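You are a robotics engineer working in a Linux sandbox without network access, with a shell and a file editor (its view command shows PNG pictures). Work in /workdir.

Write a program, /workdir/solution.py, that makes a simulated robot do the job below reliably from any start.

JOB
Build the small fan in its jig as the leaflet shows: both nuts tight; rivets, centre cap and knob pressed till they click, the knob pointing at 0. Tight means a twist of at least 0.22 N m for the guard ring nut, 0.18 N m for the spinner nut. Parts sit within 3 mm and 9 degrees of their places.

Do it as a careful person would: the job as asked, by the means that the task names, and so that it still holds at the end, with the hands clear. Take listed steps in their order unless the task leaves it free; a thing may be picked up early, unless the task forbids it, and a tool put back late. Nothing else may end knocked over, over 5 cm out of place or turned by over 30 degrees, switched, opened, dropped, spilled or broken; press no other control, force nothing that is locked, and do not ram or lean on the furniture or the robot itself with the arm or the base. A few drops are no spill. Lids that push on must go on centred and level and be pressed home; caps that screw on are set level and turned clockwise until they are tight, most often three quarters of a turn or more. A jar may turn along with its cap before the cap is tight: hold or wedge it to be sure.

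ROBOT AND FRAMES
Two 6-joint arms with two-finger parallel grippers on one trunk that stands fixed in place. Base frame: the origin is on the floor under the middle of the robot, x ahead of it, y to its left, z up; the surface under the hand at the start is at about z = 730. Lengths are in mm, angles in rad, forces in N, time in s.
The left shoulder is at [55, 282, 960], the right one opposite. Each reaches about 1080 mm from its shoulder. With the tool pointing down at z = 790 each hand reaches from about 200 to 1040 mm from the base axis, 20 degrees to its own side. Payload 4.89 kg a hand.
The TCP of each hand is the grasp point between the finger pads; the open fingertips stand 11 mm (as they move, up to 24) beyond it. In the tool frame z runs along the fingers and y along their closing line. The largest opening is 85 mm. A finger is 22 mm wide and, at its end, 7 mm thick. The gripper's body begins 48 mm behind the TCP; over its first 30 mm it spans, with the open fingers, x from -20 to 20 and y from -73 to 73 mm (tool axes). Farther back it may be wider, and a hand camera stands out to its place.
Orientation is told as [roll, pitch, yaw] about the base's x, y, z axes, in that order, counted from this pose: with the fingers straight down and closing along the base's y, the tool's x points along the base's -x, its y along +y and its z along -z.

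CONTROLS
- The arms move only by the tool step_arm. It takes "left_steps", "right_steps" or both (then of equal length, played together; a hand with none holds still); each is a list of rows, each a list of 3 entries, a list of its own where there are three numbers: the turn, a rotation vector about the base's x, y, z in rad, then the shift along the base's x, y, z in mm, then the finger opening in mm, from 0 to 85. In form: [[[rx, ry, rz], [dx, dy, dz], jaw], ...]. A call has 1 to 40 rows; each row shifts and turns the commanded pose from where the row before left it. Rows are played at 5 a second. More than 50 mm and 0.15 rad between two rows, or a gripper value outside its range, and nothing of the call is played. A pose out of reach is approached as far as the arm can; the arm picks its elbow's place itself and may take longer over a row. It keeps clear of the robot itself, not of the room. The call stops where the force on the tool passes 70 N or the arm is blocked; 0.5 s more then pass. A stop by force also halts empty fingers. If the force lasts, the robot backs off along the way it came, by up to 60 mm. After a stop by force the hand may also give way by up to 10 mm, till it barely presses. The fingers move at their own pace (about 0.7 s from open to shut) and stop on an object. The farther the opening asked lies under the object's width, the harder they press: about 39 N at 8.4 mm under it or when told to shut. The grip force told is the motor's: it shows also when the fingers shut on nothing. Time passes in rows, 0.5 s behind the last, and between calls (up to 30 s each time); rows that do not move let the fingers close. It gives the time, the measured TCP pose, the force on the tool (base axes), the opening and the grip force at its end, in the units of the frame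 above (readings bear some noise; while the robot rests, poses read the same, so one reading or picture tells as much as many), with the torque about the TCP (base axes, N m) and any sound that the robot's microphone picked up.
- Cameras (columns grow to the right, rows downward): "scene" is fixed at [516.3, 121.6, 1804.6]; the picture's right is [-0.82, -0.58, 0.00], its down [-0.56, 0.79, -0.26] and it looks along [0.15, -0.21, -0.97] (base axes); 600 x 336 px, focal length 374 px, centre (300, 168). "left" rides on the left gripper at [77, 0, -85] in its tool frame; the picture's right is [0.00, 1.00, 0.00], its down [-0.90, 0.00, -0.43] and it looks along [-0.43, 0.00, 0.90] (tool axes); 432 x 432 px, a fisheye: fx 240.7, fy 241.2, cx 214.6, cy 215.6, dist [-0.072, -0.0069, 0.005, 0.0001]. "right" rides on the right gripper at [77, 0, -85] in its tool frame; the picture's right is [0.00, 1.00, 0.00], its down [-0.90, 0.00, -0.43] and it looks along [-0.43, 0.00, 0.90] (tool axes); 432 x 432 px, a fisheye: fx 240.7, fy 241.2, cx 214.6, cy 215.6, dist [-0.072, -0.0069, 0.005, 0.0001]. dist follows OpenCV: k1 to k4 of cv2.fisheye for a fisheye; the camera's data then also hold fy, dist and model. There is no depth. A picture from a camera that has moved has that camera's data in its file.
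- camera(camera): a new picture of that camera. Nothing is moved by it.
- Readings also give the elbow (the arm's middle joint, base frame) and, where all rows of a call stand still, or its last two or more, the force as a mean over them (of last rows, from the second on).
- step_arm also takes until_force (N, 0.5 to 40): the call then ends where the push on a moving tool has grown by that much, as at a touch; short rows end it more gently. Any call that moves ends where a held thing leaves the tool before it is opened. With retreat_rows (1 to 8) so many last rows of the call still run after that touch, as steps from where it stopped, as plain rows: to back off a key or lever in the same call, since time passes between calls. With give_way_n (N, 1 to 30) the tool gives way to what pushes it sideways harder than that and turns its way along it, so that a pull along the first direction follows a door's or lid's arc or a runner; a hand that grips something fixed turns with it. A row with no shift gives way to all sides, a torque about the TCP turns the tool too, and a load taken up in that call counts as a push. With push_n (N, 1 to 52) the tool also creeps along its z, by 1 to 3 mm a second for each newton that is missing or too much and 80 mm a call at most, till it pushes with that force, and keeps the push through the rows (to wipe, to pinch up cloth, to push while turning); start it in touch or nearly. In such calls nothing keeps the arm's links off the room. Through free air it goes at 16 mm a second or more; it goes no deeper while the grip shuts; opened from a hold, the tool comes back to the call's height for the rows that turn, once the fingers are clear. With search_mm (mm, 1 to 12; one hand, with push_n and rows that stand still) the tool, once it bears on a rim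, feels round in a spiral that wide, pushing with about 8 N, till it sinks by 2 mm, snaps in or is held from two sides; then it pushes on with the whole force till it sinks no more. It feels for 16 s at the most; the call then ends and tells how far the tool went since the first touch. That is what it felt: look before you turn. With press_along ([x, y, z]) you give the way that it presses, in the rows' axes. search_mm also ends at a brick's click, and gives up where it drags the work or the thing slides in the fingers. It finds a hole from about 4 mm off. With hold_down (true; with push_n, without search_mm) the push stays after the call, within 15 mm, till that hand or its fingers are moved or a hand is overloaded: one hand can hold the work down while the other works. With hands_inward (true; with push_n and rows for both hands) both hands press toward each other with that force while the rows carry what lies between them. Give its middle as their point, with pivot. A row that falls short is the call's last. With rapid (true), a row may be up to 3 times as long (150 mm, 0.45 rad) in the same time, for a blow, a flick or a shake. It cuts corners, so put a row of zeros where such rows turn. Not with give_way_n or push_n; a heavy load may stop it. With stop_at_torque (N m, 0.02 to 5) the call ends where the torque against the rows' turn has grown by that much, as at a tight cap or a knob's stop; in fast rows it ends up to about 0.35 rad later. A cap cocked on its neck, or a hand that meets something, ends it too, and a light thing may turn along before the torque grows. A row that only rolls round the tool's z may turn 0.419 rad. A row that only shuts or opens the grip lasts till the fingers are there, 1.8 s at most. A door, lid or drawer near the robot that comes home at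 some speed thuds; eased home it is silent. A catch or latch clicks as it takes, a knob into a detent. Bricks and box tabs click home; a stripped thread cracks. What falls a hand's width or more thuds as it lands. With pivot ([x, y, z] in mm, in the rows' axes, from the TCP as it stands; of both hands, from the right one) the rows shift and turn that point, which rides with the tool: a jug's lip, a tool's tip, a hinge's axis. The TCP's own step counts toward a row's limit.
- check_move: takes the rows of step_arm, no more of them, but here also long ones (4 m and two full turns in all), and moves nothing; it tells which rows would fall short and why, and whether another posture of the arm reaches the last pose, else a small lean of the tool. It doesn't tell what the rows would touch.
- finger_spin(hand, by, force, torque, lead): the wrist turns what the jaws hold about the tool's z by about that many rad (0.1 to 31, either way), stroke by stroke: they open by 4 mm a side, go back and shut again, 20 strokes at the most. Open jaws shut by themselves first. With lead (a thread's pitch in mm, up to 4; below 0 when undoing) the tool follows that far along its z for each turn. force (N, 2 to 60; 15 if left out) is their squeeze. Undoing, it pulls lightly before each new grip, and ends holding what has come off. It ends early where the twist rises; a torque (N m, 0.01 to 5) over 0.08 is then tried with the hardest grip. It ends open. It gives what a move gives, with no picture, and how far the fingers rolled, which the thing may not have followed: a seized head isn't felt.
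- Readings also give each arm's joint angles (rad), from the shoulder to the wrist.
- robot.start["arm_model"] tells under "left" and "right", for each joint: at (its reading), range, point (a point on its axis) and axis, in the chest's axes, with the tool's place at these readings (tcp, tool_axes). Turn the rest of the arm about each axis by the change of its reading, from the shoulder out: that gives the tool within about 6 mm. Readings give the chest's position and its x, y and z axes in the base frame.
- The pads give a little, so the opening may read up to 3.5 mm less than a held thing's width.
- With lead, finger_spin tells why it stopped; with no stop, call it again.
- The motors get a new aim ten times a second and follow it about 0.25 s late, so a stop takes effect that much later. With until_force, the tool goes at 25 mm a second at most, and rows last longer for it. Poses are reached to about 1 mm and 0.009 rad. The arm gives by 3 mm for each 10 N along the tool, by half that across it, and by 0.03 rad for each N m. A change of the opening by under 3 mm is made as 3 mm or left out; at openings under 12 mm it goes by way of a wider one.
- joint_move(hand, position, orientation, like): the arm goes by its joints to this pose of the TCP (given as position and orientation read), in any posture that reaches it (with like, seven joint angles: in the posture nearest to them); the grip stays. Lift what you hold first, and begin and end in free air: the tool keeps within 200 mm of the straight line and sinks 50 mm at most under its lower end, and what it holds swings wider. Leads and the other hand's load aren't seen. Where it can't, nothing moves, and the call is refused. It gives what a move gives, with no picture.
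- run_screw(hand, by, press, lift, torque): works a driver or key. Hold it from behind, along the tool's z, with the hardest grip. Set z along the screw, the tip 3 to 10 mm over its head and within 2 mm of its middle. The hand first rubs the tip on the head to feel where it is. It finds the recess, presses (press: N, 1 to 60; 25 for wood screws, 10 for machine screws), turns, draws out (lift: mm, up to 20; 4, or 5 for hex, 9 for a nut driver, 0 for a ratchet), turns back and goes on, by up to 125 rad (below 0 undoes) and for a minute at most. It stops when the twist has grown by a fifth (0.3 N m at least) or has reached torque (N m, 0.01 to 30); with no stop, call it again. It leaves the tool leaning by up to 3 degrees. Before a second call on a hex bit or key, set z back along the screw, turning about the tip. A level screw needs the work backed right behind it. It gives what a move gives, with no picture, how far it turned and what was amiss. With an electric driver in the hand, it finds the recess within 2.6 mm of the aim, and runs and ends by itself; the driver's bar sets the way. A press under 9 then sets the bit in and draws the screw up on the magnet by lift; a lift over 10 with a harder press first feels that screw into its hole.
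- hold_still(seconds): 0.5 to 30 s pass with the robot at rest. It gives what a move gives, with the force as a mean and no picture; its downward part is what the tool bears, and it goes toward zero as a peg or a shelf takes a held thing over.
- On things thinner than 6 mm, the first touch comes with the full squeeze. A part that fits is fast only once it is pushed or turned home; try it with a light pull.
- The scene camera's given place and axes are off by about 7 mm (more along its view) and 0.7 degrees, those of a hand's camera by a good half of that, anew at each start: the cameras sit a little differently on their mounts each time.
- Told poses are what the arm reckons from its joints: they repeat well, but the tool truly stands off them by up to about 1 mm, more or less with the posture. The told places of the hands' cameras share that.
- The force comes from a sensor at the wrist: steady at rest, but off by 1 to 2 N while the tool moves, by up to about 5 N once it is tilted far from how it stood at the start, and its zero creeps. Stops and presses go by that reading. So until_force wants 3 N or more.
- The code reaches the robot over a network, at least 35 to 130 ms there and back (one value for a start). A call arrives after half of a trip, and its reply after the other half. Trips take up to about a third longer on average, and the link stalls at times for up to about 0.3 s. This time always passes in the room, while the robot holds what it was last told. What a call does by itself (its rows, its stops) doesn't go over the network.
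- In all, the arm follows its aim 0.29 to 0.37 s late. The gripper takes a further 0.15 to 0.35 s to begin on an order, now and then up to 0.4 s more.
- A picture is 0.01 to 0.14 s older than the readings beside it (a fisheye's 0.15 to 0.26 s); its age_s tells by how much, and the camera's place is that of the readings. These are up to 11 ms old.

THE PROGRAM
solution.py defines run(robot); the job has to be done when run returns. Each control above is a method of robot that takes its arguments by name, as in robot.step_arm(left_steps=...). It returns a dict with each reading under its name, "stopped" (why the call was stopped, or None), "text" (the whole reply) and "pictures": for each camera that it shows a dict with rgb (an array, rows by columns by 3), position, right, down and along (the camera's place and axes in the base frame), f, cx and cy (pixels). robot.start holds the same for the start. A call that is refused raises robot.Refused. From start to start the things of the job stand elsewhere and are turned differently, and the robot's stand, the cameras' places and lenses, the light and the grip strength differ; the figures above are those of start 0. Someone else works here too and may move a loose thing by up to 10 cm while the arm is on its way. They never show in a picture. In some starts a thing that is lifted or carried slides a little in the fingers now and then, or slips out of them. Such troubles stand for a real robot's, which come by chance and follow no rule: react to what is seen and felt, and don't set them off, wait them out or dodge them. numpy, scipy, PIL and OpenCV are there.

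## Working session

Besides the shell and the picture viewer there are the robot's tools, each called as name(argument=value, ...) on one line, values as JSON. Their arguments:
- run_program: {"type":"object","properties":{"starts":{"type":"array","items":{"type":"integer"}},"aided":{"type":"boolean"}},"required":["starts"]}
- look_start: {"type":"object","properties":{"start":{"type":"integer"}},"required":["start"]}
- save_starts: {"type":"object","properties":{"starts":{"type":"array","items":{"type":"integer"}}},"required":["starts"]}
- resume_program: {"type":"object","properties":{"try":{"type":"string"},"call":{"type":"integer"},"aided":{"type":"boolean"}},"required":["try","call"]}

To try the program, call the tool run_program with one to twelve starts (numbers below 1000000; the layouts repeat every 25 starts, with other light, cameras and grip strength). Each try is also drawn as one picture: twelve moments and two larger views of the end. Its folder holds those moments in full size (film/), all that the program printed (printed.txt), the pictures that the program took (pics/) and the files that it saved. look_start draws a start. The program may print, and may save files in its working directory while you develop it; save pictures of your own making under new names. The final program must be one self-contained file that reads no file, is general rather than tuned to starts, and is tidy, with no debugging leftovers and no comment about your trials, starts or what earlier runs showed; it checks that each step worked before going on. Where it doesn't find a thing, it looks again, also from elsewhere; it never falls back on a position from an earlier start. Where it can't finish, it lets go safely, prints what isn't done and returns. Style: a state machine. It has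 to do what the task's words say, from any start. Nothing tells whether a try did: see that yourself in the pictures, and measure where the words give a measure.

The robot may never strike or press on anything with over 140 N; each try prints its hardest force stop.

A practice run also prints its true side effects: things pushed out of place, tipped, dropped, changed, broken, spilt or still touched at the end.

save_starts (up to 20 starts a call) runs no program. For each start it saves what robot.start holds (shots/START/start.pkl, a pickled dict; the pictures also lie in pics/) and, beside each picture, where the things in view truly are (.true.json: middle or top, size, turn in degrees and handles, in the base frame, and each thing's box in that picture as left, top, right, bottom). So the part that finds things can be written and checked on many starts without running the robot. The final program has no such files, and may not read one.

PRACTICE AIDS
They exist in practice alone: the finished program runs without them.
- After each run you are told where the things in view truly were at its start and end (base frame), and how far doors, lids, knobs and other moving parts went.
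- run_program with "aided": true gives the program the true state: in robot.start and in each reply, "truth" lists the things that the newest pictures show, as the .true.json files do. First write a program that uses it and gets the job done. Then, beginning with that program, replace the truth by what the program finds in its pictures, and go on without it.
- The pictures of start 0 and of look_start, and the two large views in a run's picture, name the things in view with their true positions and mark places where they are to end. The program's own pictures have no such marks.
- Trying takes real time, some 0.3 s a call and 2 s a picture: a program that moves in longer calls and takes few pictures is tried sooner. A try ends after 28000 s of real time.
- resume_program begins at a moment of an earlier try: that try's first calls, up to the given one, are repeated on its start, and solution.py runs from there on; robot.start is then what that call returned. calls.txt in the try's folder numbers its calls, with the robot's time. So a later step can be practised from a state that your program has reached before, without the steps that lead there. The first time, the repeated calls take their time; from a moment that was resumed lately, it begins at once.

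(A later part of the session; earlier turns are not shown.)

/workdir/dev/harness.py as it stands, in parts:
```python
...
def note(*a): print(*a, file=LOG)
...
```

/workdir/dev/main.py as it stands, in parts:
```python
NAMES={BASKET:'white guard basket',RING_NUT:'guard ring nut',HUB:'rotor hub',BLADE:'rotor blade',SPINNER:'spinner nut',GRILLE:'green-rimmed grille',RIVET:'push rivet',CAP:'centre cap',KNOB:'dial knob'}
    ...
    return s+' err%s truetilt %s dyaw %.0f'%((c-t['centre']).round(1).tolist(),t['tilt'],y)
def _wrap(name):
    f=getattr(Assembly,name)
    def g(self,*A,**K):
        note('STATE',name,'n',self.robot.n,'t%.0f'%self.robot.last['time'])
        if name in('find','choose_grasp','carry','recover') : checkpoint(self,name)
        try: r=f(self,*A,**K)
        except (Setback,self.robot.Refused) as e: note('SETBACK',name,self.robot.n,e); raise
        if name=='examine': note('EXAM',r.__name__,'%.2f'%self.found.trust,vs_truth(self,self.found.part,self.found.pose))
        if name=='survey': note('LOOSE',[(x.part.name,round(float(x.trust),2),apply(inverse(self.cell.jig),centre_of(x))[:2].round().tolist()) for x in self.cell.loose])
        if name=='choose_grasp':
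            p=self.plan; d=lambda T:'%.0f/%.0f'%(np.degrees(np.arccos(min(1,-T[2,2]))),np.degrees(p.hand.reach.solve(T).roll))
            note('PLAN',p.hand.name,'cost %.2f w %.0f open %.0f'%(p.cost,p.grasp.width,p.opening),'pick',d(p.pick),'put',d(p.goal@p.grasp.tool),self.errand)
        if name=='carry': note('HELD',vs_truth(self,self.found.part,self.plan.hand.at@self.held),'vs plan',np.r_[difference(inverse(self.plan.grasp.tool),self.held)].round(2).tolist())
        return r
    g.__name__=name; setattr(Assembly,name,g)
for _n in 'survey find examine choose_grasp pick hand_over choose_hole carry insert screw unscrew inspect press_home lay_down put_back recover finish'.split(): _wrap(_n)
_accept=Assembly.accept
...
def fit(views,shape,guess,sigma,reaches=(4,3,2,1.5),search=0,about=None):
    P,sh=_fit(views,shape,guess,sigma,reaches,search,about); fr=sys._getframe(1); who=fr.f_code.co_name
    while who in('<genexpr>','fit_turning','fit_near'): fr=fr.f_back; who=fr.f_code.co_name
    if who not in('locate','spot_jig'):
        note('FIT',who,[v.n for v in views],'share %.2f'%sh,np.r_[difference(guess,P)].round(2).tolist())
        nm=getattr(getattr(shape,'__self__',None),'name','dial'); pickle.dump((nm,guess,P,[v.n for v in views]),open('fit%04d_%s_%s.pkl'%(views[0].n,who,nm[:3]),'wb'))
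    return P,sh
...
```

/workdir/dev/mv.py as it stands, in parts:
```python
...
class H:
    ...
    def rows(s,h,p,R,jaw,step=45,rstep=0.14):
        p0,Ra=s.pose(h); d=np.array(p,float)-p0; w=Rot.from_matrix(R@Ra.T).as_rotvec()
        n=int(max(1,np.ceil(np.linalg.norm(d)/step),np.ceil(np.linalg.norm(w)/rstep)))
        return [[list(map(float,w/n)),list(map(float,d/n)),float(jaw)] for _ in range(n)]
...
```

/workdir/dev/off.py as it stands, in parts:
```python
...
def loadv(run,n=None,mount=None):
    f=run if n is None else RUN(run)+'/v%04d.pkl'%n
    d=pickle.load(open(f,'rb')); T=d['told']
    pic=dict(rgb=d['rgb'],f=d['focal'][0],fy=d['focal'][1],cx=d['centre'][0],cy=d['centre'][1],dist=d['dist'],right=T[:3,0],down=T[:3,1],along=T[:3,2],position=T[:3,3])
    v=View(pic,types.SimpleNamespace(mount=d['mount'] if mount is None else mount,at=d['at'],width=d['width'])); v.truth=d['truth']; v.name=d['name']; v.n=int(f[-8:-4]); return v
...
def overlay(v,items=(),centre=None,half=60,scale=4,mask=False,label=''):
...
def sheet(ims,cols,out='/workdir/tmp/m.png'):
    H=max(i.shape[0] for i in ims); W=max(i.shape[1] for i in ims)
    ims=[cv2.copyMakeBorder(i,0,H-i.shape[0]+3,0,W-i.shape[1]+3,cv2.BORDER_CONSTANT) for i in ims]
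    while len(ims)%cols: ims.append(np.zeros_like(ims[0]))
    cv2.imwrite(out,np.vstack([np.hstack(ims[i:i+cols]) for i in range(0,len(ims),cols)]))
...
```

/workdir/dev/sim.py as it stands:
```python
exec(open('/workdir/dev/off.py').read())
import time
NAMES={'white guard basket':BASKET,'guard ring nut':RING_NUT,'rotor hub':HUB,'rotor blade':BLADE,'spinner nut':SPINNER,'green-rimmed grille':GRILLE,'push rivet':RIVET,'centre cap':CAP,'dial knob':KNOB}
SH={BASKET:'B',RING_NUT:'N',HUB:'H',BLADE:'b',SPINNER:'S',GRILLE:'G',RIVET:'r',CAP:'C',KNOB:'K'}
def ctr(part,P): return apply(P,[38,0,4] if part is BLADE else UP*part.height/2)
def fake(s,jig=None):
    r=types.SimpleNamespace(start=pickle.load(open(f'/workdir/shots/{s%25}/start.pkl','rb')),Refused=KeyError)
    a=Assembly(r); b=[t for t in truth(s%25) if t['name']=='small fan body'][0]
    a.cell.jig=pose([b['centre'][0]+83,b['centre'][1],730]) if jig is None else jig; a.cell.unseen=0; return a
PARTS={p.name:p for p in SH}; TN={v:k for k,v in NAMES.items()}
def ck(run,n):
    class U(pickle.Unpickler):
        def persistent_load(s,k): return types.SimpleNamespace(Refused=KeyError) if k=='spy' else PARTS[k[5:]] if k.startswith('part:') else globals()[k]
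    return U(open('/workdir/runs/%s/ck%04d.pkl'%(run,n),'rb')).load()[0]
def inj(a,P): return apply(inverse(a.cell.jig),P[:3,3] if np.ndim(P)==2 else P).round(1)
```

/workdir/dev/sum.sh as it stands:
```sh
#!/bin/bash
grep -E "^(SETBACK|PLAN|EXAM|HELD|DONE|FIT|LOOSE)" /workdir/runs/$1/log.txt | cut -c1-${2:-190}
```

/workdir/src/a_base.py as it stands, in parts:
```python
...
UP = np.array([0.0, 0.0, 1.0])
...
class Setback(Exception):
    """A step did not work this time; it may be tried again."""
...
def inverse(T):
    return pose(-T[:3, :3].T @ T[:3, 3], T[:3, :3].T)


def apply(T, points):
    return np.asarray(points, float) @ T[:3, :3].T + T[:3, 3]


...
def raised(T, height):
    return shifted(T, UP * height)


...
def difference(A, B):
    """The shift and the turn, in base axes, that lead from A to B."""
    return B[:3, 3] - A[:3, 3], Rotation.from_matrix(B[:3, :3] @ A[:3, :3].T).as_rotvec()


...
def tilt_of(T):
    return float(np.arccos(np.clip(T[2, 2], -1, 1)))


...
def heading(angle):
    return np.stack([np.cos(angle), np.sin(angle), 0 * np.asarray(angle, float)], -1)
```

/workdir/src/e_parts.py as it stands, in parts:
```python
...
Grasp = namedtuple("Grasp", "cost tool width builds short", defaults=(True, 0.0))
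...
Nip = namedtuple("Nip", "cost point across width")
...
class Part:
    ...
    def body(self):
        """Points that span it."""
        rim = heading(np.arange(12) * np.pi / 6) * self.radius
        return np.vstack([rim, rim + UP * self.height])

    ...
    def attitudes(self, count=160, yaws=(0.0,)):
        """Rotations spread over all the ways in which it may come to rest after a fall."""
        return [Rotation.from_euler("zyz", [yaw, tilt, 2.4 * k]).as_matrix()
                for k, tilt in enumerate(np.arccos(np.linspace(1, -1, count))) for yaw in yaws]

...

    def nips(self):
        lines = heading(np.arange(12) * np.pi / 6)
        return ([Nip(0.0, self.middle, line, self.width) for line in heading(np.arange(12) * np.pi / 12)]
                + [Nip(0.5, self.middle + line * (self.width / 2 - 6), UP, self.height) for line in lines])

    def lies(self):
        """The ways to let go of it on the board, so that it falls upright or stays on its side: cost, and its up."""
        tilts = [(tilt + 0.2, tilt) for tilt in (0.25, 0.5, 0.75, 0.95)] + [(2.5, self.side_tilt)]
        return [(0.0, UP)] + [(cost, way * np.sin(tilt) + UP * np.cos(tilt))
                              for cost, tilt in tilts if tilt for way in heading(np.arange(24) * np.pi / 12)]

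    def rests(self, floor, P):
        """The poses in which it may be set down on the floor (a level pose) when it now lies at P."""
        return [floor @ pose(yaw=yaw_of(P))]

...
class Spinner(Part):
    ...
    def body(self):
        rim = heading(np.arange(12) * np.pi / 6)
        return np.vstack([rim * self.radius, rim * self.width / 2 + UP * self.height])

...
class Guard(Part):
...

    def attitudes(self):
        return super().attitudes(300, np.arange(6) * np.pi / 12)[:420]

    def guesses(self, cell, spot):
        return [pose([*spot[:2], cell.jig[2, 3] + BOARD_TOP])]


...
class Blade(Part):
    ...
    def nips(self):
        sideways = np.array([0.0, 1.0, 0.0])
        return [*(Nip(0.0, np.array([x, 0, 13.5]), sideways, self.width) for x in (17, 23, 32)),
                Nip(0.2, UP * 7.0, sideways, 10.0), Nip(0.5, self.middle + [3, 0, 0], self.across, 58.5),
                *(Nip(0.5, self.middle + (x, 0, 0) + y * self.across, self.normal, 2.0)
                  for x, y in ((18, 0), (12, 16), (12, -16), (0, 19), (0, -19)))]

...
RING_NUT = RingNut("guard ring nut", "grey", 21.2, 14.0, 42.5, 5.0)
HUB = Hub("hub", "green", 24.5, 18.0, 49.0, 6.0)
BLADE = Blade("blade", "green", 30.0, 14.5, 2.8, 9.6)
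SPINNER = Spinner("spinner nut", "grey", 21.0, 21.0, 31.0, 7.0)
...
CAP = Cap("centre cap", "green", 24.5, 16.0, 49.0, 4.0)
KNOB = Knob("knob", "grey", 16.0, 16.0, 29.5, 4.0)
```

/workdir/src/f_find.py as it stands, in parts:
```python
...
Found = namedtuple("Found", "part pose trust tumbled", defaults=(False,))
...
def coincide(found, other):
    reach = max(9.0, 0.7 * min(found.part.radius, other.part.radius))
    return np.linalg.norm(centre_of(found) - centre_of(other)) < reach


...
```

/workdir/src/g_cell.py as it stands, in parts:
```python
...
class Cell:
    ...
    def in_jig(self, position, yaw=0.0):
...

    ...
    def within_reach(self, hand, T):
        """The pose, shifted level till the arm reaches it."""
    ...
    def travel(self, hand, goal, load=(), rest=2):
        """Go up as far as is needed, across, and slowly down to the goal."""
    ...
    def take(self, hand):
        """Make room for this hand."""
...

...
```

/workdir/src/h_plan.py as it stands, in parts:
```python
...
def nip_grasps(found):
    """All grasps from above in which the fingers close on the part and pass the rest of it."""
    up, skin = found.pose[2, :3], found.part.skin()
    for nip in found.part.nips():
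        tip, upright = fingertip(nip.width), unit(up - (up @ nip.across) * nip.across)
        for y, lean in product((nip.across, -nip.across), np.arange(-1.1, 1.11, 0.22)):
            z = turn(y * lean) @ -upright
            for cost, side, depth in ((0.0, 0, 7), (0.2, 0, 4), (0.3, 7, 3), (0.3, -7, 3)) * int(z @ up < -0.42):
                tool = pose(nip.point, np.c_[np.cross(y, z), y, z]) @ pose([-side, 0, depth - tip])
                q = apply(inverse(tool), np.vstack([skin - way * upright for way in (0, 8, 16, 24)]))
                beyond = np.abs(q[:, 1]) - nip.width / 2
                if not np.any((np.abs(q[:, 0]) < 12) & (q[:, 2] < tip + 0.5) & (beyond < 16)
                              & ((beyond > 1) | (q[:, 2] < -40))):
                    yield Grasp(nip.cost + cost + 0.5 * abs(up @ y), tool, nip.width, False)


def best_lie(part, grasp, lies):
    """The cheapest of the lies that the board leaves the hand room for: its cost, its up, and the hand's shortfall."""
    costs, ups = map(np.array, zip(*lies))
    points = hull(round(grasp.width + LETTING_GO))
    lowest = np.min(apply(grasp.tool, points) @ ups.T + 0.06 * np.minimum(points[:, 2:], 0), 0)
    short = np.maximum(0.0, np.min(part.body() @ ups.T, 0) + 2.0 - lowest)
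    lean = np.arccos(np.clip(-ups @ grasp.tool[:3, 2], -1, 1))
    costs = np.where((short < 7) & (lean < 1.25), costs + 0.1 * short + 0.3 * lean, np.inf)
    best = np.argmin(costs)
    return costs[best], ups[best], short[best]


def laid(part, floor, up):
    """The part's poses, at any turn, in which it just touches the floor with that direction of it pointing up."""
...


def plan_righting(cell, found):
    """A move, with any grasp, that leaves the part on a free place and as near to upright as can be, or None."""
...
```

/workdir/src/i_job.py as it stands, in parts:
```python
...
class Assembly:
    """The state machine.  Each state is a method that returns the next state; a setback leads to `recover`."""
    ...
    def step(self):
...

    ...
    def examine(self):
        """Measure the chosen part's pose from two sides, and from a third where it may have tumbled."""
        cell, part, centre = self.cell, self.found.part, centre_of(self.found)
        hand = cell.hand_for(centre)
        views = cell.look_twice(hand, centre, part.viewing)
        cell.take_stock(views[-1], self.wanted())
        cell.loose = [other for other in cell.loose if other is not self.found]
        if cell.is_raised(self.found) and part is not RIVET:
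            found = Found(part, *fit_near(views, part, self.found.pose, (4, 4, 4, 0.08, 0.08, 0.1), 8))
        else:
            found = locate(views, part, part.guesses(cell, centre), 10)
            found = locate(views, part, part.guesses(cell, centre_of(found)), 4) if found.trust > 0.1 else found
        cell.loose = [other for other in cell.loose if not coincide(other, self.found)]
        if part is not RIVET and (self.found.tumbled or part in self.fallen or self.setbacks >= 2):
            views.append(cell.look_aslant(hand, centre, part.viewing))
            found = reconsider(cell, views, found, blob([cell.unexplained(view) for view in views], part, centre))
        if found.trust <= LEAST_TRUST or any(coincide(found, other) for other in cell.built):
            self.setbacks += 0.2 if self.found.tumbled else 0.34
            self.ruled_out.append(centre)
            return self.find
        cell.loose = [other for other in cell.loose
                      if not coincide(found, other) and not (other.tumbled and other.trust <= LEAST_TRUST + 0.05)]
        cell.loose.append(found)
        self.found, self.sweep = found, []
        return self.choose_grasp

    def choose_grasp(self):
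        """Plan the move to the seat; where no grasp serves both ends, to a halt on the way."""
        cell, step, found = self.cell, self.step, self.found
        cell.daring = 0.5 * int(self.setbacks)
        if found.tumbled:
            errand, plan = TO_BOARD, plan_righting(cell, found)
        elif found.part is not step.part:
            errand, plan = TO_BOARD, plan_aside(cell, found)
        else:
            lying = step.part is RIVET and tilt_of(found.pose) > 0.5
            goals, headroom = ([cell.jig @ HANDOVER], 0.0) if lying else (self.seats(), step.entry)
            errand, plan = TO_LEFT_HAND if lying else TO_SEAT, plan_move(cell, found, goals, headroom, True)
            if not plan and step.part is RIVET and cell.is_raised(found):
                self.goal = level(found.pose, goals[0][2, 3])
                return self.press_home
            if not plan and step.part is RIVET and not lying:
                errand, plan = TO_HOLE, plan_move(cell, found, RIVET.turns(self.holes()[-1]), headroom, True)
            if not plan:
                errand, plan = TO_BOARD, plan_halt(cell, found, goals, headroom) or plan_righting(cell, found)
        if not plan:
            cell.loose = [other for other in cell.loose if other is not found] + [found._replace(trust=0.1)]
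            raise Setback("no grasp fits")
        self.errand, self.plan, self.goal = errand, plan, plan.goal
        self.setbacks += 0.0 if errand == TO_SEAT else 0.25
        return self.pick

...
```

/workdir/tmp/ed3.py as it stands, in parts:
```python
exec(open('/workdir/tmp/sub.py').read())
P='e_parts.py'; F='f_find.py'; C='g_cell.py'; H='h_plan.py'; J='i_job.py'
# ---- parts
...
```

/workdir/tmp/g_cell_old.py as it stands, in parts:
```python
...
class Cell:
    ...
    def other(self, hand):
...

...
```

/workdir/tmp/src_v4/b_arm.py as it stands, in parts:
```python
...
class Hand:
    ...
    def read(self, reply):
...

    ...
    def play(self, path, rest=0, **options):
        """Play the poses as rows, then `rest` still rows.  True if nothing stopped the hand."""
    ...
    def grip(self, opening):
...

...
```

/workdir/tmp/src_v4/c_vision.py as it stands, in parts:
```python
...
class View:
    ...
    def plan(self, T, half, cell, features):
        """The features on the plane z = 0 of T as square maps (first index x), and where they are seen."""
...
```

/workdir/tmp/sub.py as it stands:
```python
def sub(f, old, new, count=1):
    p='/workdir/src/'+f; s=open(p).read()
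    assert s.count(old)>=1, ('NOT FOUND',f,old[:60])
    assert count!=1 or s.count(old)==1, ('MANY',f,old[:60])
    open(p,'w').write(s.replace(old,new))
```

```bash
cd /workdir && python3 - <<'E'
exec(open('/workdir/tmp/sub.py').read())
P='e_parts.py'; J='i_job.py'
sub(J,'''any(coincide(found, other) for other in cell.built):''','''any(other.part is part and coincide(found, other) for other in cell.built):''')
sub(J,'''        if found.tumbled:
            errand''','''        if found.tumbled and not isinstance(found.part, Guard):
            errand''')
sub(P,'''    def attitudes(self):
        return super().attitudes(300, np.arange(6) * np.pi / 12)[:420]
''','''    def attitudes(self):
        return super().attitudes(300, np.arange(6) * np.pi / 12)[:420]

    def nips(self):
        return []
''')
sub(P,'''    def rests(self, floor, P):
        tilt = 2.05''','''    def nips(self):
        return [Nip(0.0, UP * 18.0, line, self.width) for line in heading(np.arange(12) * np.pi / 12)]

    def lies(self):
        return [(abs(tilt - 1.59), way * np.sin(tilt) + UP * np.cos(tilt))
                for tilt in (0.6, 1.1, 1.59, 2.0) for way in heading(np.arange(24) * np.pi / 12)]

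    def rests(self, floor, P):
        tilt = 2.05''')
s=open('/workdir/dev/main.py').read()
s=s.replace("'survey find examine","'survey find search examine")
s=s.replace("note('EXAM',r.__name__,'%.2f'%self.found.trust,","note('EXAM',r.__name__,'%.2f'%self.found.trust,'T'*self.found.tumbled,'n',self.robot.n,")
s=s.replace("d(p.goal@p.grasp.tool),self.errand)","d(p.goal@p.grasp.tool),self.errand,'tilt %.0f'%np.degrees(tilt_of(p.goal)),inj(self,p.goal))")
s=s.replace("if who not in('locate','spot_jig'):","if who not in('locate','spot_jig','refit'):")
s=s.replace("def _wrap(name):","def inj(a,P): return apply(inverse(a.cell.jig),P[:3,3]).round().tolist()\ndef _wrap(name):")
s=s.replace("if name in('find','choose_grasp','carry','recover') :","if name in('find','examine','choose_grasp','carry','recover') and (name!='examine' or 1):")
open('/workdir/dev/main.py','w').write(s)
E
cat > dev/e12.py <<'E'

# ---- the real job with drops injected into the carries
import random
DROPS=dict(basket=1,nut=1,hub=1,blade=1,spinner=1,grille=1,rivet=0.5,cap=1,knob=1); ROWS=(2,11)
def drop_travel(a, k):
    hand=a.plan.hand; cell=a.cell; part=a.found.part; rows=[]; cell.take(hand)
    hand.glide=lambda path,rest=2: rows.extend(path)
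    try: cell.travel(hand, cell.within_reach(hand, raised(a.goal @ inverse(a.held), a.step.entry+5)), apply(a.held, part.body()))
    finally: del hand.glide
    k=min(k,len(rows)-1); out=[]; wide=min(85.0,a.plan.grasp.width+14)
    for j,T in enumerate(rows[:k+2]):
        shift,rot=difference(hand.aim,T); out.append([rot.round(3).tolist(),shift.round(1).tolist(),0.0 if j<k-2 else wide]); hand.aim=T
    hand.read(a.robot.step_arm(**{hand.name+'_steps':out})); hand.aim=hand.at; hand.jaw=wide; hand.play([],rest=3); hand.grip(0)
_carry=Assembly.carry
def carry(self):
    done=self.__dict__.setdefault('injected',set()); n=len(self.cell.built); rng=random.Random(int(self.cell.jig[0,3]*1000)+n)
    key=[k for k in DROPS if k in self.step.part.name][-1]
    if n not in done and rng.random()<DROPS[key]:
        done.add(n); k=rng.randint(*ROWS); drop_travel(self,k); self.robot.camera(camera='scene')
        L=[(apply(inverse(self.cell.jig),t['centre']).round().tolist(),t['tilt']) for t in self.robot.truth if t['name']==NAMES[self.step.part]]
        note('DROP',self.step.part.name,'row',k,'n',self.robot.n,'hand',inj(self,self.plan.hand.at),L); raise Setback('injected drop')
    return _carry(self)
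Assembly.carry=carry
E
sed -i 's/\^(SETBACK|PLAN|EXAM|HELD|DONE|FIT|LOOSE)/^(SETBACK|PLAN|EXAM|HELD|DONE|FIT|LOOSE|DROP)/' dev/sum.sh
cat > dev/dr.sh <<'E'
#!/bin/bash
# dr.sh rundir [from call]: drops and what followed
grep -E "^(SETBACK|PLAN|EXAM|DONE|DROP|STATE search)" /workdir/runs/$1/log.txt | sed -E 's/^(DONE [0-9]+ t[0-9]+).*/\1/; s/stopped in row [0-9]+ \((left|right) hand\)://; s/; the commanded.*//; s/ dyaw 0$//; s/choose_grasp (0\.|2\.)/\1/; s/\.0([],])/\1/g; s/, /,/g' | cut -c1-${2:-150}
E
chmod +x dev/dr.sh; ./build.sh dev/e12.py
cat > tmp/t6.py <<'E'
exec(open('/workdir/dev/sim.py').read())
a=fake(5); cell=a.cell
for part,tilt,pos in [(HUB,180,(-150,200)),(HUB,90,(-150,200)),(CAP,180,(-120,150)),(KNOB,180,(-50,178)),(SPINNER,124,(-107,140)),(SPINNER,180,(-107,180)),(SPINNER,105,(-107,180)),(BLADE,165,(-130,-170)),(BLADE,13,(-65,-64)),(BLADE,109,(-167,-90)),(RING_NUT,0,(-53,39)),(KNOB,0,(-47,83)),(HUB,90,(-17,65))]:
    t=np.radians(tilt); P=laid(part,cell.in_jig([*pos,9]),np.array([0,np.sin(t),np.cos(t)]))[3]; f=Found(part,P,1,True); cell.loose=[f]
    t0=time.time(); n=len(list(nip_grasps(f))); p=plan_righting(cell,f)
    d=lambda T:'%.0f'%np.degrees(np.arccos(min(1,-T[2,2])))
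    print(part.name,tilt,pos,n,'%.1fs'%(time.time()-t0),p and '%s cost %.2f w %.0f open %.0f pick %s put %s short %.1f tilt %.0f %s'%(p.hand.name,p.cost,p.grasp.width,p.opening,d(p.pick),d(p.goal@p.grasp.tool),p.grasp.short,np.degrees(tilt_of(p.goal)),inj(a,p.goal)))
E
python3 tmp/t6.py
```

```text
built 2438 lines
hub 180 (-150, 200) 1056 1.8s left cost 3.17 w 49 open 63 pick 38 put 52 short 0.0 tilt 90 [-134.8  219.2   32.7]
hub 90 (-150, 200) 1688 3.0s left cost 0.78 w 49 open 63 pick 50 put 40 short 0.0 tilt 0 [-143.5  221.5    9. ]
centre cap 180 (-120, 150) 1056 2.1s left cost 3.18 w 49 open 63 pick 25 put 65 short 0.0 tilt 90 [-91.6 180.5  32.7]
knob 180 (-50, 178) 1056 1.9s left cost 3.18 w 30 open 44 pick 25 put 65 short 0.0 tilt 90 [-57.1 174.3  24.5]
spinner nut 124 (-107, 140) 866 1.7s left cost 2.39 w 42 open 56 pick 44 put 36 short 0.0 tilt 54 [-110.5  174.1   26.1]
spinner nut 180 (-107, 180) 1056 2.1s left cost 3.19 w 42 open 56 pick 50 put 23 short 0.0 tilt 106 [-111.7  175.6   29.2]
spinner nut 105 (-107, 180) 752 1.4s left cost 1.73 w 42 open 56 pick 13 put 38 short 0.0 tilt 54 [-110.5  173.    26.1]
blade 165 (-130, -170) 74 0.1s right cost 5.68 w 10 open 18 pick 15 put 15 short 0.4 tilt 165 [-127.4 -190.6   24.3]
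blade 13 (-65, -64) 310 0.8s right cost 1.44 w 3 open 7 pick 13 put 0 short 0.0 tilt 0 [ -84.6 -178.    12.9]
blade 109 (-167, -90) 272 0.6s right cost 1.85 w 2 open 16 pick 42 put 61 short 0.0 tilt 14 [-127.5 -191.5   26.9]
guard ring nut 0 (-53, 39) 1056 2.1s None
knob 0 (-47, 83) 1056 2.0s left cost 0.87 w 30 open 38 pick 13 put 13 short 0.0 tilt 0 [-17. 123.   9.]
hub 90 (-17, 65) 1688 3.1s left cost 1.61 w 18 open 32 pick 0 put 61 short 0.0 tilt 29 [ -6.8 135.5  20.7]
```

```bash
cd /workdir && python3 - <<'E'
exec(open('/workdir/tmp/sub.py').read())
P='e_parts.py'; H='h_plan.py'
sub(P,'''Nip(0.5, self.middle + [3, 0, 0], self.across, 58.5)''','''Nip(0.5, self.middle + [4, 0, 0], self.across, 59.0)''')
sub(H,'''yield Grasp(nip.cost + cost + 0.5 * abs(up @ y), tool''','''yield Grasp(nip.cost + cost + 0.5 * abs(up @ y) + 0.2 * lean ** 2, tool''')
sub(H,'''0.1 * short + 0.3 * lean, np.inf)''','''0.1 * short + 0.35 * lean ** 2, np.inf)''')
E
python3 tmp/t6.py | grep -v "^knob 0\|ring"; ./build.sh dev/e12.py
```

```text
hub 180 (-150, 200) 1056 1.9s left cost 3.28 w 49 open 63 pick 38 put 52 short 0.0 tilt 90 [-134.8  219.2   32.7]
hub 90 (-150, 200) 1688 3.0s left cost 0.89 w 49 open 63 pick 50 put 40 short 0.0 tilt 0 [-143.5  221.5    9. ]
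centre cap 180 (-120, 150) 1056 2.0s left cost 3.33 w 49 open 63 pick 25 put 65 short 0.0 tilt 90 [-91.6 180.5  32.7]
knob 180 (-50, 178) 1056 1.7s left cost 3.32 w 30 open 44 pick 25 put 65 short 0.0 tilt 90 [-57.1 174.3  24.5]
spinner nut 124 (-107, 140) 866 1.6s left cost 2.43 w 42 open 56 pick 44 put 36 short 0.0 tilt 54 [-110.5  174.1   26.1]
spinner nut 180 (-107, 180) 1056 2.0s left cost 3.23 w 42 open 56 pick 38 put 36 short 0.0 tilt 106 [-111.7  175.6   29.2]
spinner nut 105 (-107, 180) 752 1.3s left cost 1.69 w 42 open 56 pick 13 put 38 short 0.0 tilt 54 [-110.5  173.    26.1]
blade 165 (-130, -170) 162 0.2s right cost 5.08 w 59 open 73 pick 1 put 1 short 0.0 tilt 165 [-129.6 -176.5   24.3]
blade 13 (-65, -64) 382 0.7s right cost 1.44 w 3 open 7 pick 13 put 0 short 0.0 tilt 0 [ -84.6 -178.    12.9]
blade 109 (-167, -90) 328 0.5s right cost 1.96 w 2 open 16 pick 42 put 61 short 0.0 tilt 14 [-127.5 -191.5   26.9]
hub 90 (-17, 65) 1688 2.8s left cost 1.69 w 18 open 32 pick 0 put 61 short 0.0 tilt 29 [ -6.8 135.5  20.7]
built 2438 lines
```

run_program(starts=[130,131,134,135], aided=true)

```text
start 130: the program ran to its end; ended at 670 s after 297 calls; force stops 0; side effects: none; picture: runs/025_start130/film.png
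truly, at the start (base frame, mm): white guard basket middle [807.0, 278.0, 764.0], turned 98.0 degrees; rotor hub middle [598.0, 167.0, 748.0], turned -90.0 degrees; rotor blade middle [594.0, -114.0, 752.0], turned 0.0 degrees; rotor blade middle [594.0, -192.0, 752.0], turned 0.0 degrees; rotor blade middle [594.0, -270.0, 752.0], turned 0.0 degrees; green-rimmed grille middle [796.0, -350.0, 760.0], turned -99.0 degrees; guard ring nut middle [598.0, 92.0, 746.0], turned -90.0 degrees; spinner nut middle [598.0, 237.0, 749.0], turned -90.0 degrees; push rivet middle [573.0, -343.0, 753.0], turned -90.0 degrees; push rivet middle [637.0, -318.0, 746.0], turned -122.0 degrees; push rivet middle [514.0, -337.0, 737.0], turned 68.0 degrees; push rivet middle [618.0, -386.0, 753.0], turned -90.0 degrees; centre cap middle [591.0, 377.0, 747.0], turned 48.0 degrees; dial knob middle [577.0, 311.0, 747.0], turned -5.0 degrees; small fan body middle [684.0, -8.0, 800.0], turned -90.0 degrees; fan jig board middle [713.0, -8.0, 792.0], turned -90.0 degrees
truly, at the end (base frame, mm): white guard basket middle [767.0, -7.0, 839.0], turned 90.0 degrees; rotor hub middle [598.0, 167.0, 748.0], turned -90.0 degrees; rotor blade middle [594.0, -114.0, 752.0], turned 0.0 degrees; rotor blade middle [594.0, -192.0, 752.0], turned 0.0 degrees; rotor blade middle [594.0, -270.0, 752.0], turned 0.0 degrees; green-rimmed grille middle [796.0, -350.0, 760.0], turned -99.0 degrees; guard ring nut middle [741.0, 13.0, 826.0], turned -67.0 degrees; spinner nut middle [598.0, 237.0, 749.0], turned -90.0 degrees; push rivet middle [573.0, -343.0, 753.0], turned -90.0 degrees; push rivet middle [636.0, -317.0, 746.0], turned 155.0 degrees; push rivet middle [514.0, -337.0, 737.0], turned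 68.0 degrees; push rivet middle [618.0, -386.0, 753.0], turned -90.0 degrees; centre cap middle [591.0, 377.0, 747.0], turned 48.0 degrees; dial knob middle [577.0, 311.0, 747.0], turned -5.0 degrees
basket: injected drop
guard ring nut: injected drop
guard ring nut: the fingers are 0.0 mm apart, not on the part
guard ring nut: the fingers are 0.0 mm apart, not on the part
guard ring nut: the fingers are 0.0 mm apart, not on the part
guard ring nut: the fingers are 0.0 mm apart, not on the part
guard ring nut: the fingers are 0.0 mm apart, not on the part
guard ring nut: the fingers are 0.0 mm apart, not on the part
Not done: guard ring nut, hub, blade, blade, blade, spinner nut, grille, rivet, rivet, rivet, rivet, centre cap, knob

start 131: the program crashed; ended at 242 s after 116 calls; force stops 0; side effects: sf nut is still touched; picture: runs/025_start131/film.png
truly, at the start (base frame, mm): white guard basket middle [807.0, 303.0, 764.0], turned -8.0 degrees; rotor hub middle [629.0, 157.0, 748.0], turned 83.0 degrees; rotor blade middle [594.0, -163.0, 752.0], turned 0.0 degrees; rotor blade middle [594.0, -241.0, 752.0], turned 0.0 degrees; rotor blade middle [594.0, -319.0, 752.0], turned 0.0 degrees; green-rimmed grille middle [768.0, -328.0, 760.0], turned -90.0 degrees; guard ring nut middle [598.0, 42.0, 746.0], turned -90.0 degrees; spinner nut middle [556.0, 185.0, 749.0], turned -13.0 degrees; push rivet middle [563.0, -370.0, 746.0], turned -141.0 degrees; push rivet middle [618.0, -393.0, 753.0], turned -90.0 degrees; push rivet middle [525.0, -431.0, 737.0], turned 140.0 degrees; push rivet middle [618.0, -436.0, 753.0], turned -90.0 degrees; centre cap middle [598.0, 307.0, 747.0], turned -90.0 degrees; dial knob middle [598.0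, 247.0, 747.0], turned -65.0 degrees; small fan body middle [684.0, -58.0, 800.0], turned -90.0 degrees; fan jig board middle [713.0, -58.0, 792.0], turned -90.0 degrees
truly, at the end (base frame, mm): white guard basket middle [768.0, -58.0, 839.0], turned 0.0 degrees; rotor hub middle [629.0, 157.0, 748.0], turned 83.0 degrees; rotor blade middle [594.0, -163.0, 752.0], turned 0.0 degrees; rotor blade middle [594.0, -241.0, 752.0], turned 0.0 degrees; rotor blade middle [594.0, -319.0, 752.0], turned 0.0 degrees; green-rimmed grille middle [768.0, -328.0, 760.0], turned -90.0 degrees; guard ring nut middle [768.0, -58.0, 874.0], turned -73.0 degrees; spinner nut middle [556.0, 185.0, 749.0], turned -13.0 degrees; push rivet middle [562.0, -369.0, 746.0], turned 138.0 degrees; push rivet middle [618.0, -393.0, 753.0], turned -90.0 degrees; push rivet middle [525.0, -431.0, 737.0], turned 140.0 degrees; push rivet middle [618.0, -436.0, 753.0], turned -90.0 degrees; centre cap middle [598.0, 307.0, 747.0], turned -90.0 degrees; dial knob middle [598.0, 247.0, 747.0], turned -65.0 degrees; small fan body middle [684.0, -58.0, 800.0], turned -90.0 degrees; fan jig board middle [713.0, -58.0, 792.0], turned -90.0 degrees
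basket: injected drop
guard ring nut: injected drop
Traceback (most recent call last):
  File "solution.py", line 2414, in run
    else: Assembly(Spy(robot)).run()
          ~~~~~~~~~~~~~~~~~~~~~~~~^^
  File "solution.py", line 1828, in run
    state = state()
  File "solution.py", line 2437, in carry
    return _carry(self)
  File "solution.py", line 2388, in g
    try: r=f(self,*A,**K)
           ~^^^^^^^^^^^^^
  File "solution.py", line 2111, in carry
    self.follow_fan([view.past(apply(view.tool @ self.held, part.body()))])
    ~~~~~~~~~~~~~~~^^^^^^^^^^^^^^^^^^^^^^^^^^^^^^^^^^^^^^^^^^^^^^^^^^^^^^^^
  File "solution.py", line 1872, in follow_fan
    part, before, _ = guards[-1]
    ^^^^^^^^^^^^^^^
ValueError: too many values to unpack (expected 3)

start 134: the program ran to its end; ended at 646 s after 232 calls; force stops 0; side effects: none; picture: runs/025_start134/film.png
truly, at the start (base frame, mm): white guard basket middle [825.0, 330.0, 764.0], turned -96.0 degrees; rotor hub middle [601.0, 169.0, 748.0], turned 71.0 degrees; rotor blade middle [644.0, -114.0, 752.0], turned 0.0 degrees; rotor blade middle [644.0, -192.0, 752.0], turned 0.0 degrees; rotor blade middle [644.0, -270.0, 752.0], turned 0.0 degrees; green-rimmed grille middle [818.0, -278.0, 760.0], turned -90.0 degrees; guard ring nut middle [734.0, 112.0, 746.0], turned -163.0 degrees; spinner nut middle [669.0, 135.0, 749.0], turned 0.0 degrees; push rivet middle [619.0, -317.0, 746.0], turned -164.0 degrees; push rivet middle [668.0, -343.0, 753.0], turned -90.0 degrees; push rivet middle [602.0, -376.0, 746.0], turned -106.0 degrees; push rivet middle [668.0, -386.0, 753.0], turned -90.0 degrees; centre cap middle [603.0, 390.0, 744.0], turned -77.0 degrees; dial knob middle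 [586.0, 270.0, 744.0], turned -164.0 degrees; small fan body middle [734.0, -8.0, 800.0], turned -90.0 degrees; fan jig board middle [763.0, -8.0, 792.0], turned -90.0 degrees
truly, at the end (base frame, mm): white guard basket middle [822.0, 170.0, 794.0], turned -92.0 degrees; rotor hub middle [601.0, 169.0, 748.0], turned 71.0 degrees; rotor blade middle [644.0, -114.0, 752.0], turned 0.0 degrees; rotor blade middle [644.0, -192.0, 752.0], turned 0.0 degrees; rotor blade middle [644.0, -270.0, 752.0], turned 0.0 degrees; green-rimmed grille middle [818.0, -278.0, 760.0], turned -90.0 degrees; guard ring nut middle [726.0, 185.0, 746.0], turned -106.0 degrees; spinner nut middle [669.0, 135.0, 749.0], turned 0.0 degrees; push rivet middle [619.0, -316.0, 746.0], turned 115.0 degrees; push rivet middle [668.0, -343.0, 753.0], turned -90.0 degrees; push rivet middle [601.0, -375.0, 746.0], turned 172.0 degrees; push rivet middle [668.0, -386.0, 753.0], turned -90.0 degrees; centre cap middle [603.0, 390.0, 744.0], turned -77.0 degrees; dial knob middle [586.0, 270.0, 744.0], turned -164.0 degrees
basket: injected drop
basket: it is not in sight
basket: it is not in sight
Not done: basket, guard ring nut, hub, blade, blade, blade, spinner nut, grille, rivet, rivet, rivet, rivet, centre cap, knob

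start 135: the program ran to its end; ended at 823 s after 345 calls; force stops 0; side effects: none; picture: runs/025_start135/film.png
truly, at the start (base frame, mm): white guard basket middle [737.0, 112.0, 764.0], turned -75.0 degrees; rotor hub middle [548.0, 67.0, 748.0], turned -90.0 degrees; rotor blade middle [544.0, -214.0, 752.0], turned 0.0 degrees; rotor blade middle [544.0, -292.0, 752.0], turned 0.0 degrees; rotor blade middle [544.0, -370.0, 752.0], turned 0.0 degrees; green-rimmed grille middle [718.0, -378.0, 760.0], turned -90.0 degrees; guard ring nut middle [548.0, -8.0, 746.0], turned -90.0 degrees; spinner nut middle [548.0, 137.0, 749.0], turned -90.0 degrees; push rivet middle [523.0, -443.0, 753.0], turned -90.0 degrees; push rivet middle [568.0, -443.0, 753.0], turned -90.0 degrees; push rivet middle [523.0, -486.0, 753.0], turned -90.0 degrees; push rivet middle [568.0, -486.0, 753.0], turned -90.0 degrees; centre cap middle [548.0, 257.0, 747.0], turned -90.0 degrees; dial knob middle [548.0, 197.0, 747.0], turned -65.0 degrees; small fan body middle [634.0, -108.0, 800.0], turned -90.0 degrees; fan jig board middle [663.0, -108.0, 792.0], turned -90.0 degrees
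truly, at the end (base frame, mm): white guard basket middle [718.0, -108.0, 839.0], turned -90.0 degrees; rotor hub middle [548.0, 67.0, 748.0], turned -90.0 degrees; rotor blade middle [544.0, -214.0, 752.0], turned 0.0 degrees; rotor blade middle [544.0, -292.0, 752.0], turned 0.0 degrees; rotor blade middle [544.0, -370.0, 752.0], turned 0.0 degrees; green-rimmed grille middle [718.0, -378.0, 760.0], turned -90.0 degrees; guard ring nut middle [626.0, -41.0, 761.0], turned -43.0 degrees; spinner nut middle [548.0, 137.0, 749.0], turned -90.0 degrees; push rivet middle [523.0, -443.0, 753.0], turned -90.0 degrees; push rivet middle [568.0, -443.0, 753.0], turned -90.0 degrees; push rivet middle [523.0, -486.0, 753.0], turned -90.0 degrees; push rivet middle [568.0, -486.0, 753.0], turned -90.0 degrees; centre cap middle [548.0, 257.0, 747.0], turned -90.0 degrees; dial knob middle [548.0, 197.0, 747.0], turned -65.0 degrees
basket: injected drop
guard ring nut: injected drop
guard ring nut: it is not in sight
Not done: guard ring nut, hub, blade, blade, blade, spinner nut, grille, rivet, rivet, rivet, rivet, centre cap, knob
```

```bash
cd /workdir && sed -i 's/            part, before, _ = guards\[-1\]/            part, before = guards[-1].part, guards[-1].pose/' src/i_job.py; for s in 130 131 134 135; do echo == $s; dev/dr.sh 025_start$s | uniq | head -34; done
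```

```text
== 130
EXAM 0.65  n 38 basket@[39.6,285.6,35] t1 err[-0.9,0.6,0.9] truetilt 0 dyaw -0
PLAN left cost 0.02 w 3 open 17 pick 1/0 put 0/15 seat tilt 0 [0,0,84]
DROP basket row 5 n 49 hand [16,283,187] [([32,239,34],0)]
STATE search n 52 t115
EXAM 0.64  n 61 basket@[32,239.6,34.8] t0 err[-0.4,0.6,0.7] truetilt 0 dyaw 1
PLAN left cost 0.02 w 3 open 17 pick 0/3 put 0/15 seat tilt 0 [0,0,84]
DONE 0 t177
EXAM 0.72  n 83 guard ring nut@[-168.9,100.2,16.3] t0 err[0.2,0.6,0.2] truetilt 0
PLAN left cost 0.04 w 42 open 56 pick 0/-32 put 0/7 seat tilt 0 [0,0,87]
DROP guard ring nut row 11 n 94 hand [-0,0,165] [([-26,20,96],3)]
EXAM find 0.50  n 104 guard ring nut@[0,0,94] t0 err[26.4,-20.1,-2.1] truetilt 3
STATE search n 104 t228
EXAM find 0.45 T n 115 guard ring nut@[8.1,-97.3,132.9] t0 err[34.7,-117.4,36.8] truetilt 3
STATE search n 115 t265
EXAM find 0.45 T n 123 guard ring nut@[-34.1,-92,133.2] t0 err[-7.5,-112.2,37.1] truetilt 3
EXAM find 0.44 T n 130 guard ring nut@[13.1,98.2,136.7] t0 err[39.2,78.1,40.6] truetilt 3
STATE search n 130 t305
STATE search n 132 t310
STATE search n 135 t322
EXAM find 0.45 T n 144 guard ring nut@[-105.6,25.8,132.7] t0 err[-79.3,5.4,36.6] truetilt 3
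STATE search n 144 t344
EXAM find 0.45 T n 153 guard ring nut@[-107,-21.1,129.4] t0 err[-80.5,-41.5,33.3] truetilt 3
STATE search n 153 t367
EXAM find 0.45 T n 162 guard ring nut@[-255.1,428,15] t0 err[-230,407.1,-81.1] truetilt 3
EXAM find 0.44 T n 168 guard ring nut@[-253.2,383.9,15] t0 err[-228,363.1,-81.1] truetilt 3
STATE search n 168 t402
EXAM find 0.45 T n 177 guard ring nut@[1.5,-328.3,49.8] t0 err[28.9,-348.4,-46.3] truetilt 3
EXAM 0.40  n 183 guard ring nut@[33.2,-305.6,49.7] t3 err[60.5,-325.6,-46.4] truetilt 3
PLAN right cost 0.10 w 42 open 56 pick 3/75 put 0/-6 seat tilt 0 [0,0,87]
SETBACK pick 189 the fingers are 0.0 mm apart,not on the part
EXAM 0.44  n 199 guard ring nut@[38.4,-303.9,44.6] t8 err[65.7,-323.9,-51.5] truetilt 3
PLAN right cost 0.46 w 42 open 56 pick 6/-89 put 3/-6 seat tilt 0 [0,0,87]
SETBACK pick 205 the fingers are 0.0 mm apart,not on the part
EXAM find 0.44  n 215 guard ring nut@[38.4,-303.9,44.6] t8 err[65.7,-323.9,-51.5] truetilt 3
== 131
EXAM 0.61  n 38 basket@[38,361.2,35] t0 err[-0.7,-0.4,1.1] truetilt 0 dyaw -1
PLAN left cost 0.04 w 3 open 17 pick 0/-18 put 0/18 seat tilt 0 [0,0,84]
DROP basket row 2 n 49 hand [44,401,125] [([40,366,34],0)]
STATE search n 52 t115
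EXAM 0.62  n 61 basket@[39.1,364.6,34.9] t0 err[-0.6,-0.9,1.1] truetilt 0 dyaw -0
PLAN left cost 0.04 w 3 open 17 pick 0/-18 put 0/18 seat tilt 0 [0,0,84]
DONE 0 t177
EXAM 0.67  n 83 guard ring nut@[-170.1,99.8,16.6] t1 err[0.1,-0.6,0.8] truetilt 0
PLAN left cost 0.04 w 42 open 56 pick 1/-28 put 0/-5 seat tilt 0 [0,0,87]
DROP guard ring nut row 2 n 95 hand [-152,89,173] [([-171,99,16],0)]
STATE search n 98 t208
EXAM 0.72  n 107 guard ring nut@[-171.7,98.7,16.2] t2 err[-0.6,-0.8,0.3] truetilt 0
PLAN left cost 0.05 w 42 open 56 pick 2/-29 put 0/-5 seat tilt 0 [0,0,87]
== 134
EXAM 0.73  n 38 guard ring nut@[-83.9,120.1,15.9] t1 err[0.3,-0.4,0] truetilt 0
PLAN left cost 0.84 w 42 open 56 pick 17/-51 put 17/7 board tilt 0 [-92,193,9]
EXAM 0.70  n 56 basket@[7.4,337.8,34] t0 err[0,-0.5,0.1] truetilt 0 dyaw -0
PLAN left cost 0.04 w 3 open 17 pick 0/-17 put 0/14 seat tilt 0 [0,0,84]
DROP basket row 10 n 67 hand [5,198,190] [([3,164,68],29)]
STATE search n 70 t151
EXAM find 0.45 T n 79 basket@[-17.4,166.5,15] t0 err[-21.4,-11.8,-48.9] truetilt 26 dyaw 2
EXAM find 0.44 T n 85 basket@[-103.6,108.8,15] t0 err[-107.4,-69.8,-48.9] truetilt 26 dyaw 2
STATE search n 85 t188
EXAM find 0.45 T n 95 basket@[40.9,185.9,15] t0 err[36.9,7.7,-48.9] truetilt 26 dyaw 2
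EXAM find 0.44 T n 101 basket@[-59.1,186.1,15] t0 err[-63.1,7.7,-48.9] truetilt 26 dyaw 2
STATE search n 101 t246
EXAM find 0.42  n 109 basket@[26.2,170.2,33.8] t6 err[22.2,-8,-30] truetilt 26 dyaw 15
STATE search n 109 t270
EXAM find 0.45 T n 117 basket@[22.1,125.1,15] t0 err[18.2,-53.1,-48.9] truetilt 26 dyaw 2
STATE search n 117 t294
STATE search n 119 t305
STATE search n 122 t317
EXAM find 0.45 T n 131 basket@[-68,256.4,15] t0 err[-72.2,78,-48.9] truetilt 26 dyaw 2
STATE search n 131 t341
EXAM find 0.45 T n 140 basket@[11.9,-234.2,44.1] t0 err[9,-412.4,-19.8] truetilt 26 dyaw 2
STATE search n 140 t370
EXAM find 0.45 T n 148 basket@[-29.8,-264.2,40.5] t0 err[-32.6,-442.5,-23.3] truetilt 26 dyaw 2
STATE search n 148 t393
STATE search n 151 t407
EXAM find 0.45 T n 160 basket@[0.9,-265,15] t0 err[-1.9,-443.3,-48.9] truetilt 26 dyaw 2
STATE search n 160 t430
SETBACK search 162 it is not in sight
STATE search n 165 t447
EXAM find 0.45 T n 173 basket@[-4,-238.4,40.4] t0 err[-6.9,-416.7,-23.4] truetilt 26 dyaw 2
STATE search n 173 t462
EXAM find 0.45 T n 181 basket@[-26.3,-281.3,40.4] t0 err[-29.1,-459.6,-23.4] truetilt 26 dyaw 2
STATE search n 181 t486
STATE search n 183 t497
== 135
EXAM 0.69  n 38 basket@[19.1,219.9,34.2] t0 err[-0.7,-0.4,0.2] truetilt 0
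PLAN left cost 0.05 w 3 open 17 pick 0/21 put 0/23 seat tilt 0 [0,0,84]
DROP basket row 7 n 49 hand [-3,173,201] [([10,152,69],31)]
STATE search n 52 t118
EXAM find 0.45 T n 61 basket@[-10.2,148.2,15] t0 err[-10.9,-23.1,-19] truetilt 0 dyaw -32
STATE search n 61 t136
EXAM 0.67  n 71 basket@[0.3,171,34] t0 err[-0.4,-0.3,-0] truetilt 0
PLAN left cost 0.07 w 3 open 17 pick 0/44 put 0/23 seat tilt 0 [0,0,84]
DONE 0 t220
EXAM 0.74  n 93 guard ring nut@[-169.6,100,16] t0 err[-0.3,-0.4,-0] truetilt 0
PLAN left cost 0.02 w 42 open 56 pick 0/-18 put 0/-0 seat tilt 0 [0,0,87]
DROP guard ring nut row 6 n 104 hand [-57,34,173] [([-91,67,31],90)]
STATE search n 107 t250
EXAM find 0.45 T n 117 guard ring nut@[-31.3,-94.5,132.4] t0 err[60.2,-161.8,101.5] truetilt 90
EXAM find 0.44 T n 124 guard ring nut@[-91.9,54.9,136.1] t0 err[-0.6,-12.4,105.1] truetilt 90
STATE search n 124 t295
EXAM find 0.45 T n 133 guard ring nut@[4.5,-231.7,43] t0 err[96.1,-299,12.1] truetilt 90
EXAM find 0.44 T n 139 guard ring nut@[44,-233.5,43] t0 err[135.6,-300.8,12.1] truetilt 90
STATE search n 139 t334
STATE search n 142 t345
EXAM find 0.45 T n 150 guard ring nut@[-106.5,24.7,136.3] t0 err[-15.1,-42.6,105.3] truetilt 90
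STATE search n 150 t362
STATE search n 153 t373
EXAM find 0.45 T n 161 guard ring nut@[-108,-12.1,123.6] t0 err[-16.6,-79.4,92.6] truetilt 90
STATE search n 161 t390
STATE search n 164 t400
STATE search n 166 t405
EXAM find 0.45 T n 175 guard ring nut@[2.5,-303.9,43.1] t0 err[94.1,-371.1,12.1] truetilt 90
EXAM find 0.44 T n 181 guard ring nut@[-33.5,-269.7,43.1] t0 err[58.1,-337,12.1] truetilt 90
STATE search n 181 t442
EXAM find 0.45 T n 189 guard ring nut@[-32,-327.5,43.1] t0 err[59.7,-394.8,12.1] truetilt 90
STATE search n 189 t462
STATE search n 192 t470
EXAM find 0.45 T n 201 guard ring nut@[-37.2,-210.5,43.1] t0 err[54.4,-277.8,12.1] truetilt 90
```

```bash
cd /workdir && python3 - <<'E'
exec(open('/workdir/dev/sim.py').read())
def ns(r,a,b): return [n for n in sorted(int(f[-8:-4]) for f in glob.glob('/workdir/runs/%s/v*.pkl'%r)) if a<=n<=b]
ims=[]
for r,a,b in (('025_start130',95,108),('025_start134',68,79),('025_start135',105,124)):
    N=ns(r,a,b); print(r,N)
    N=N[:4] if '135' not in r else N[:1]+N[-3:]
    ims+=[overlay(loadv('/workdir/runs/'+r,n),scale=1,centre=(216,196),half=180,label=r[-3:]) for n in N]
sheet(ims,4)
E
```

```text
025_start130 [100, 102, 104, 108]
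025_start134 [73, 75, 77, 79]
025_start135 [110, 113, 115, 117, 120, 122, 124]
```

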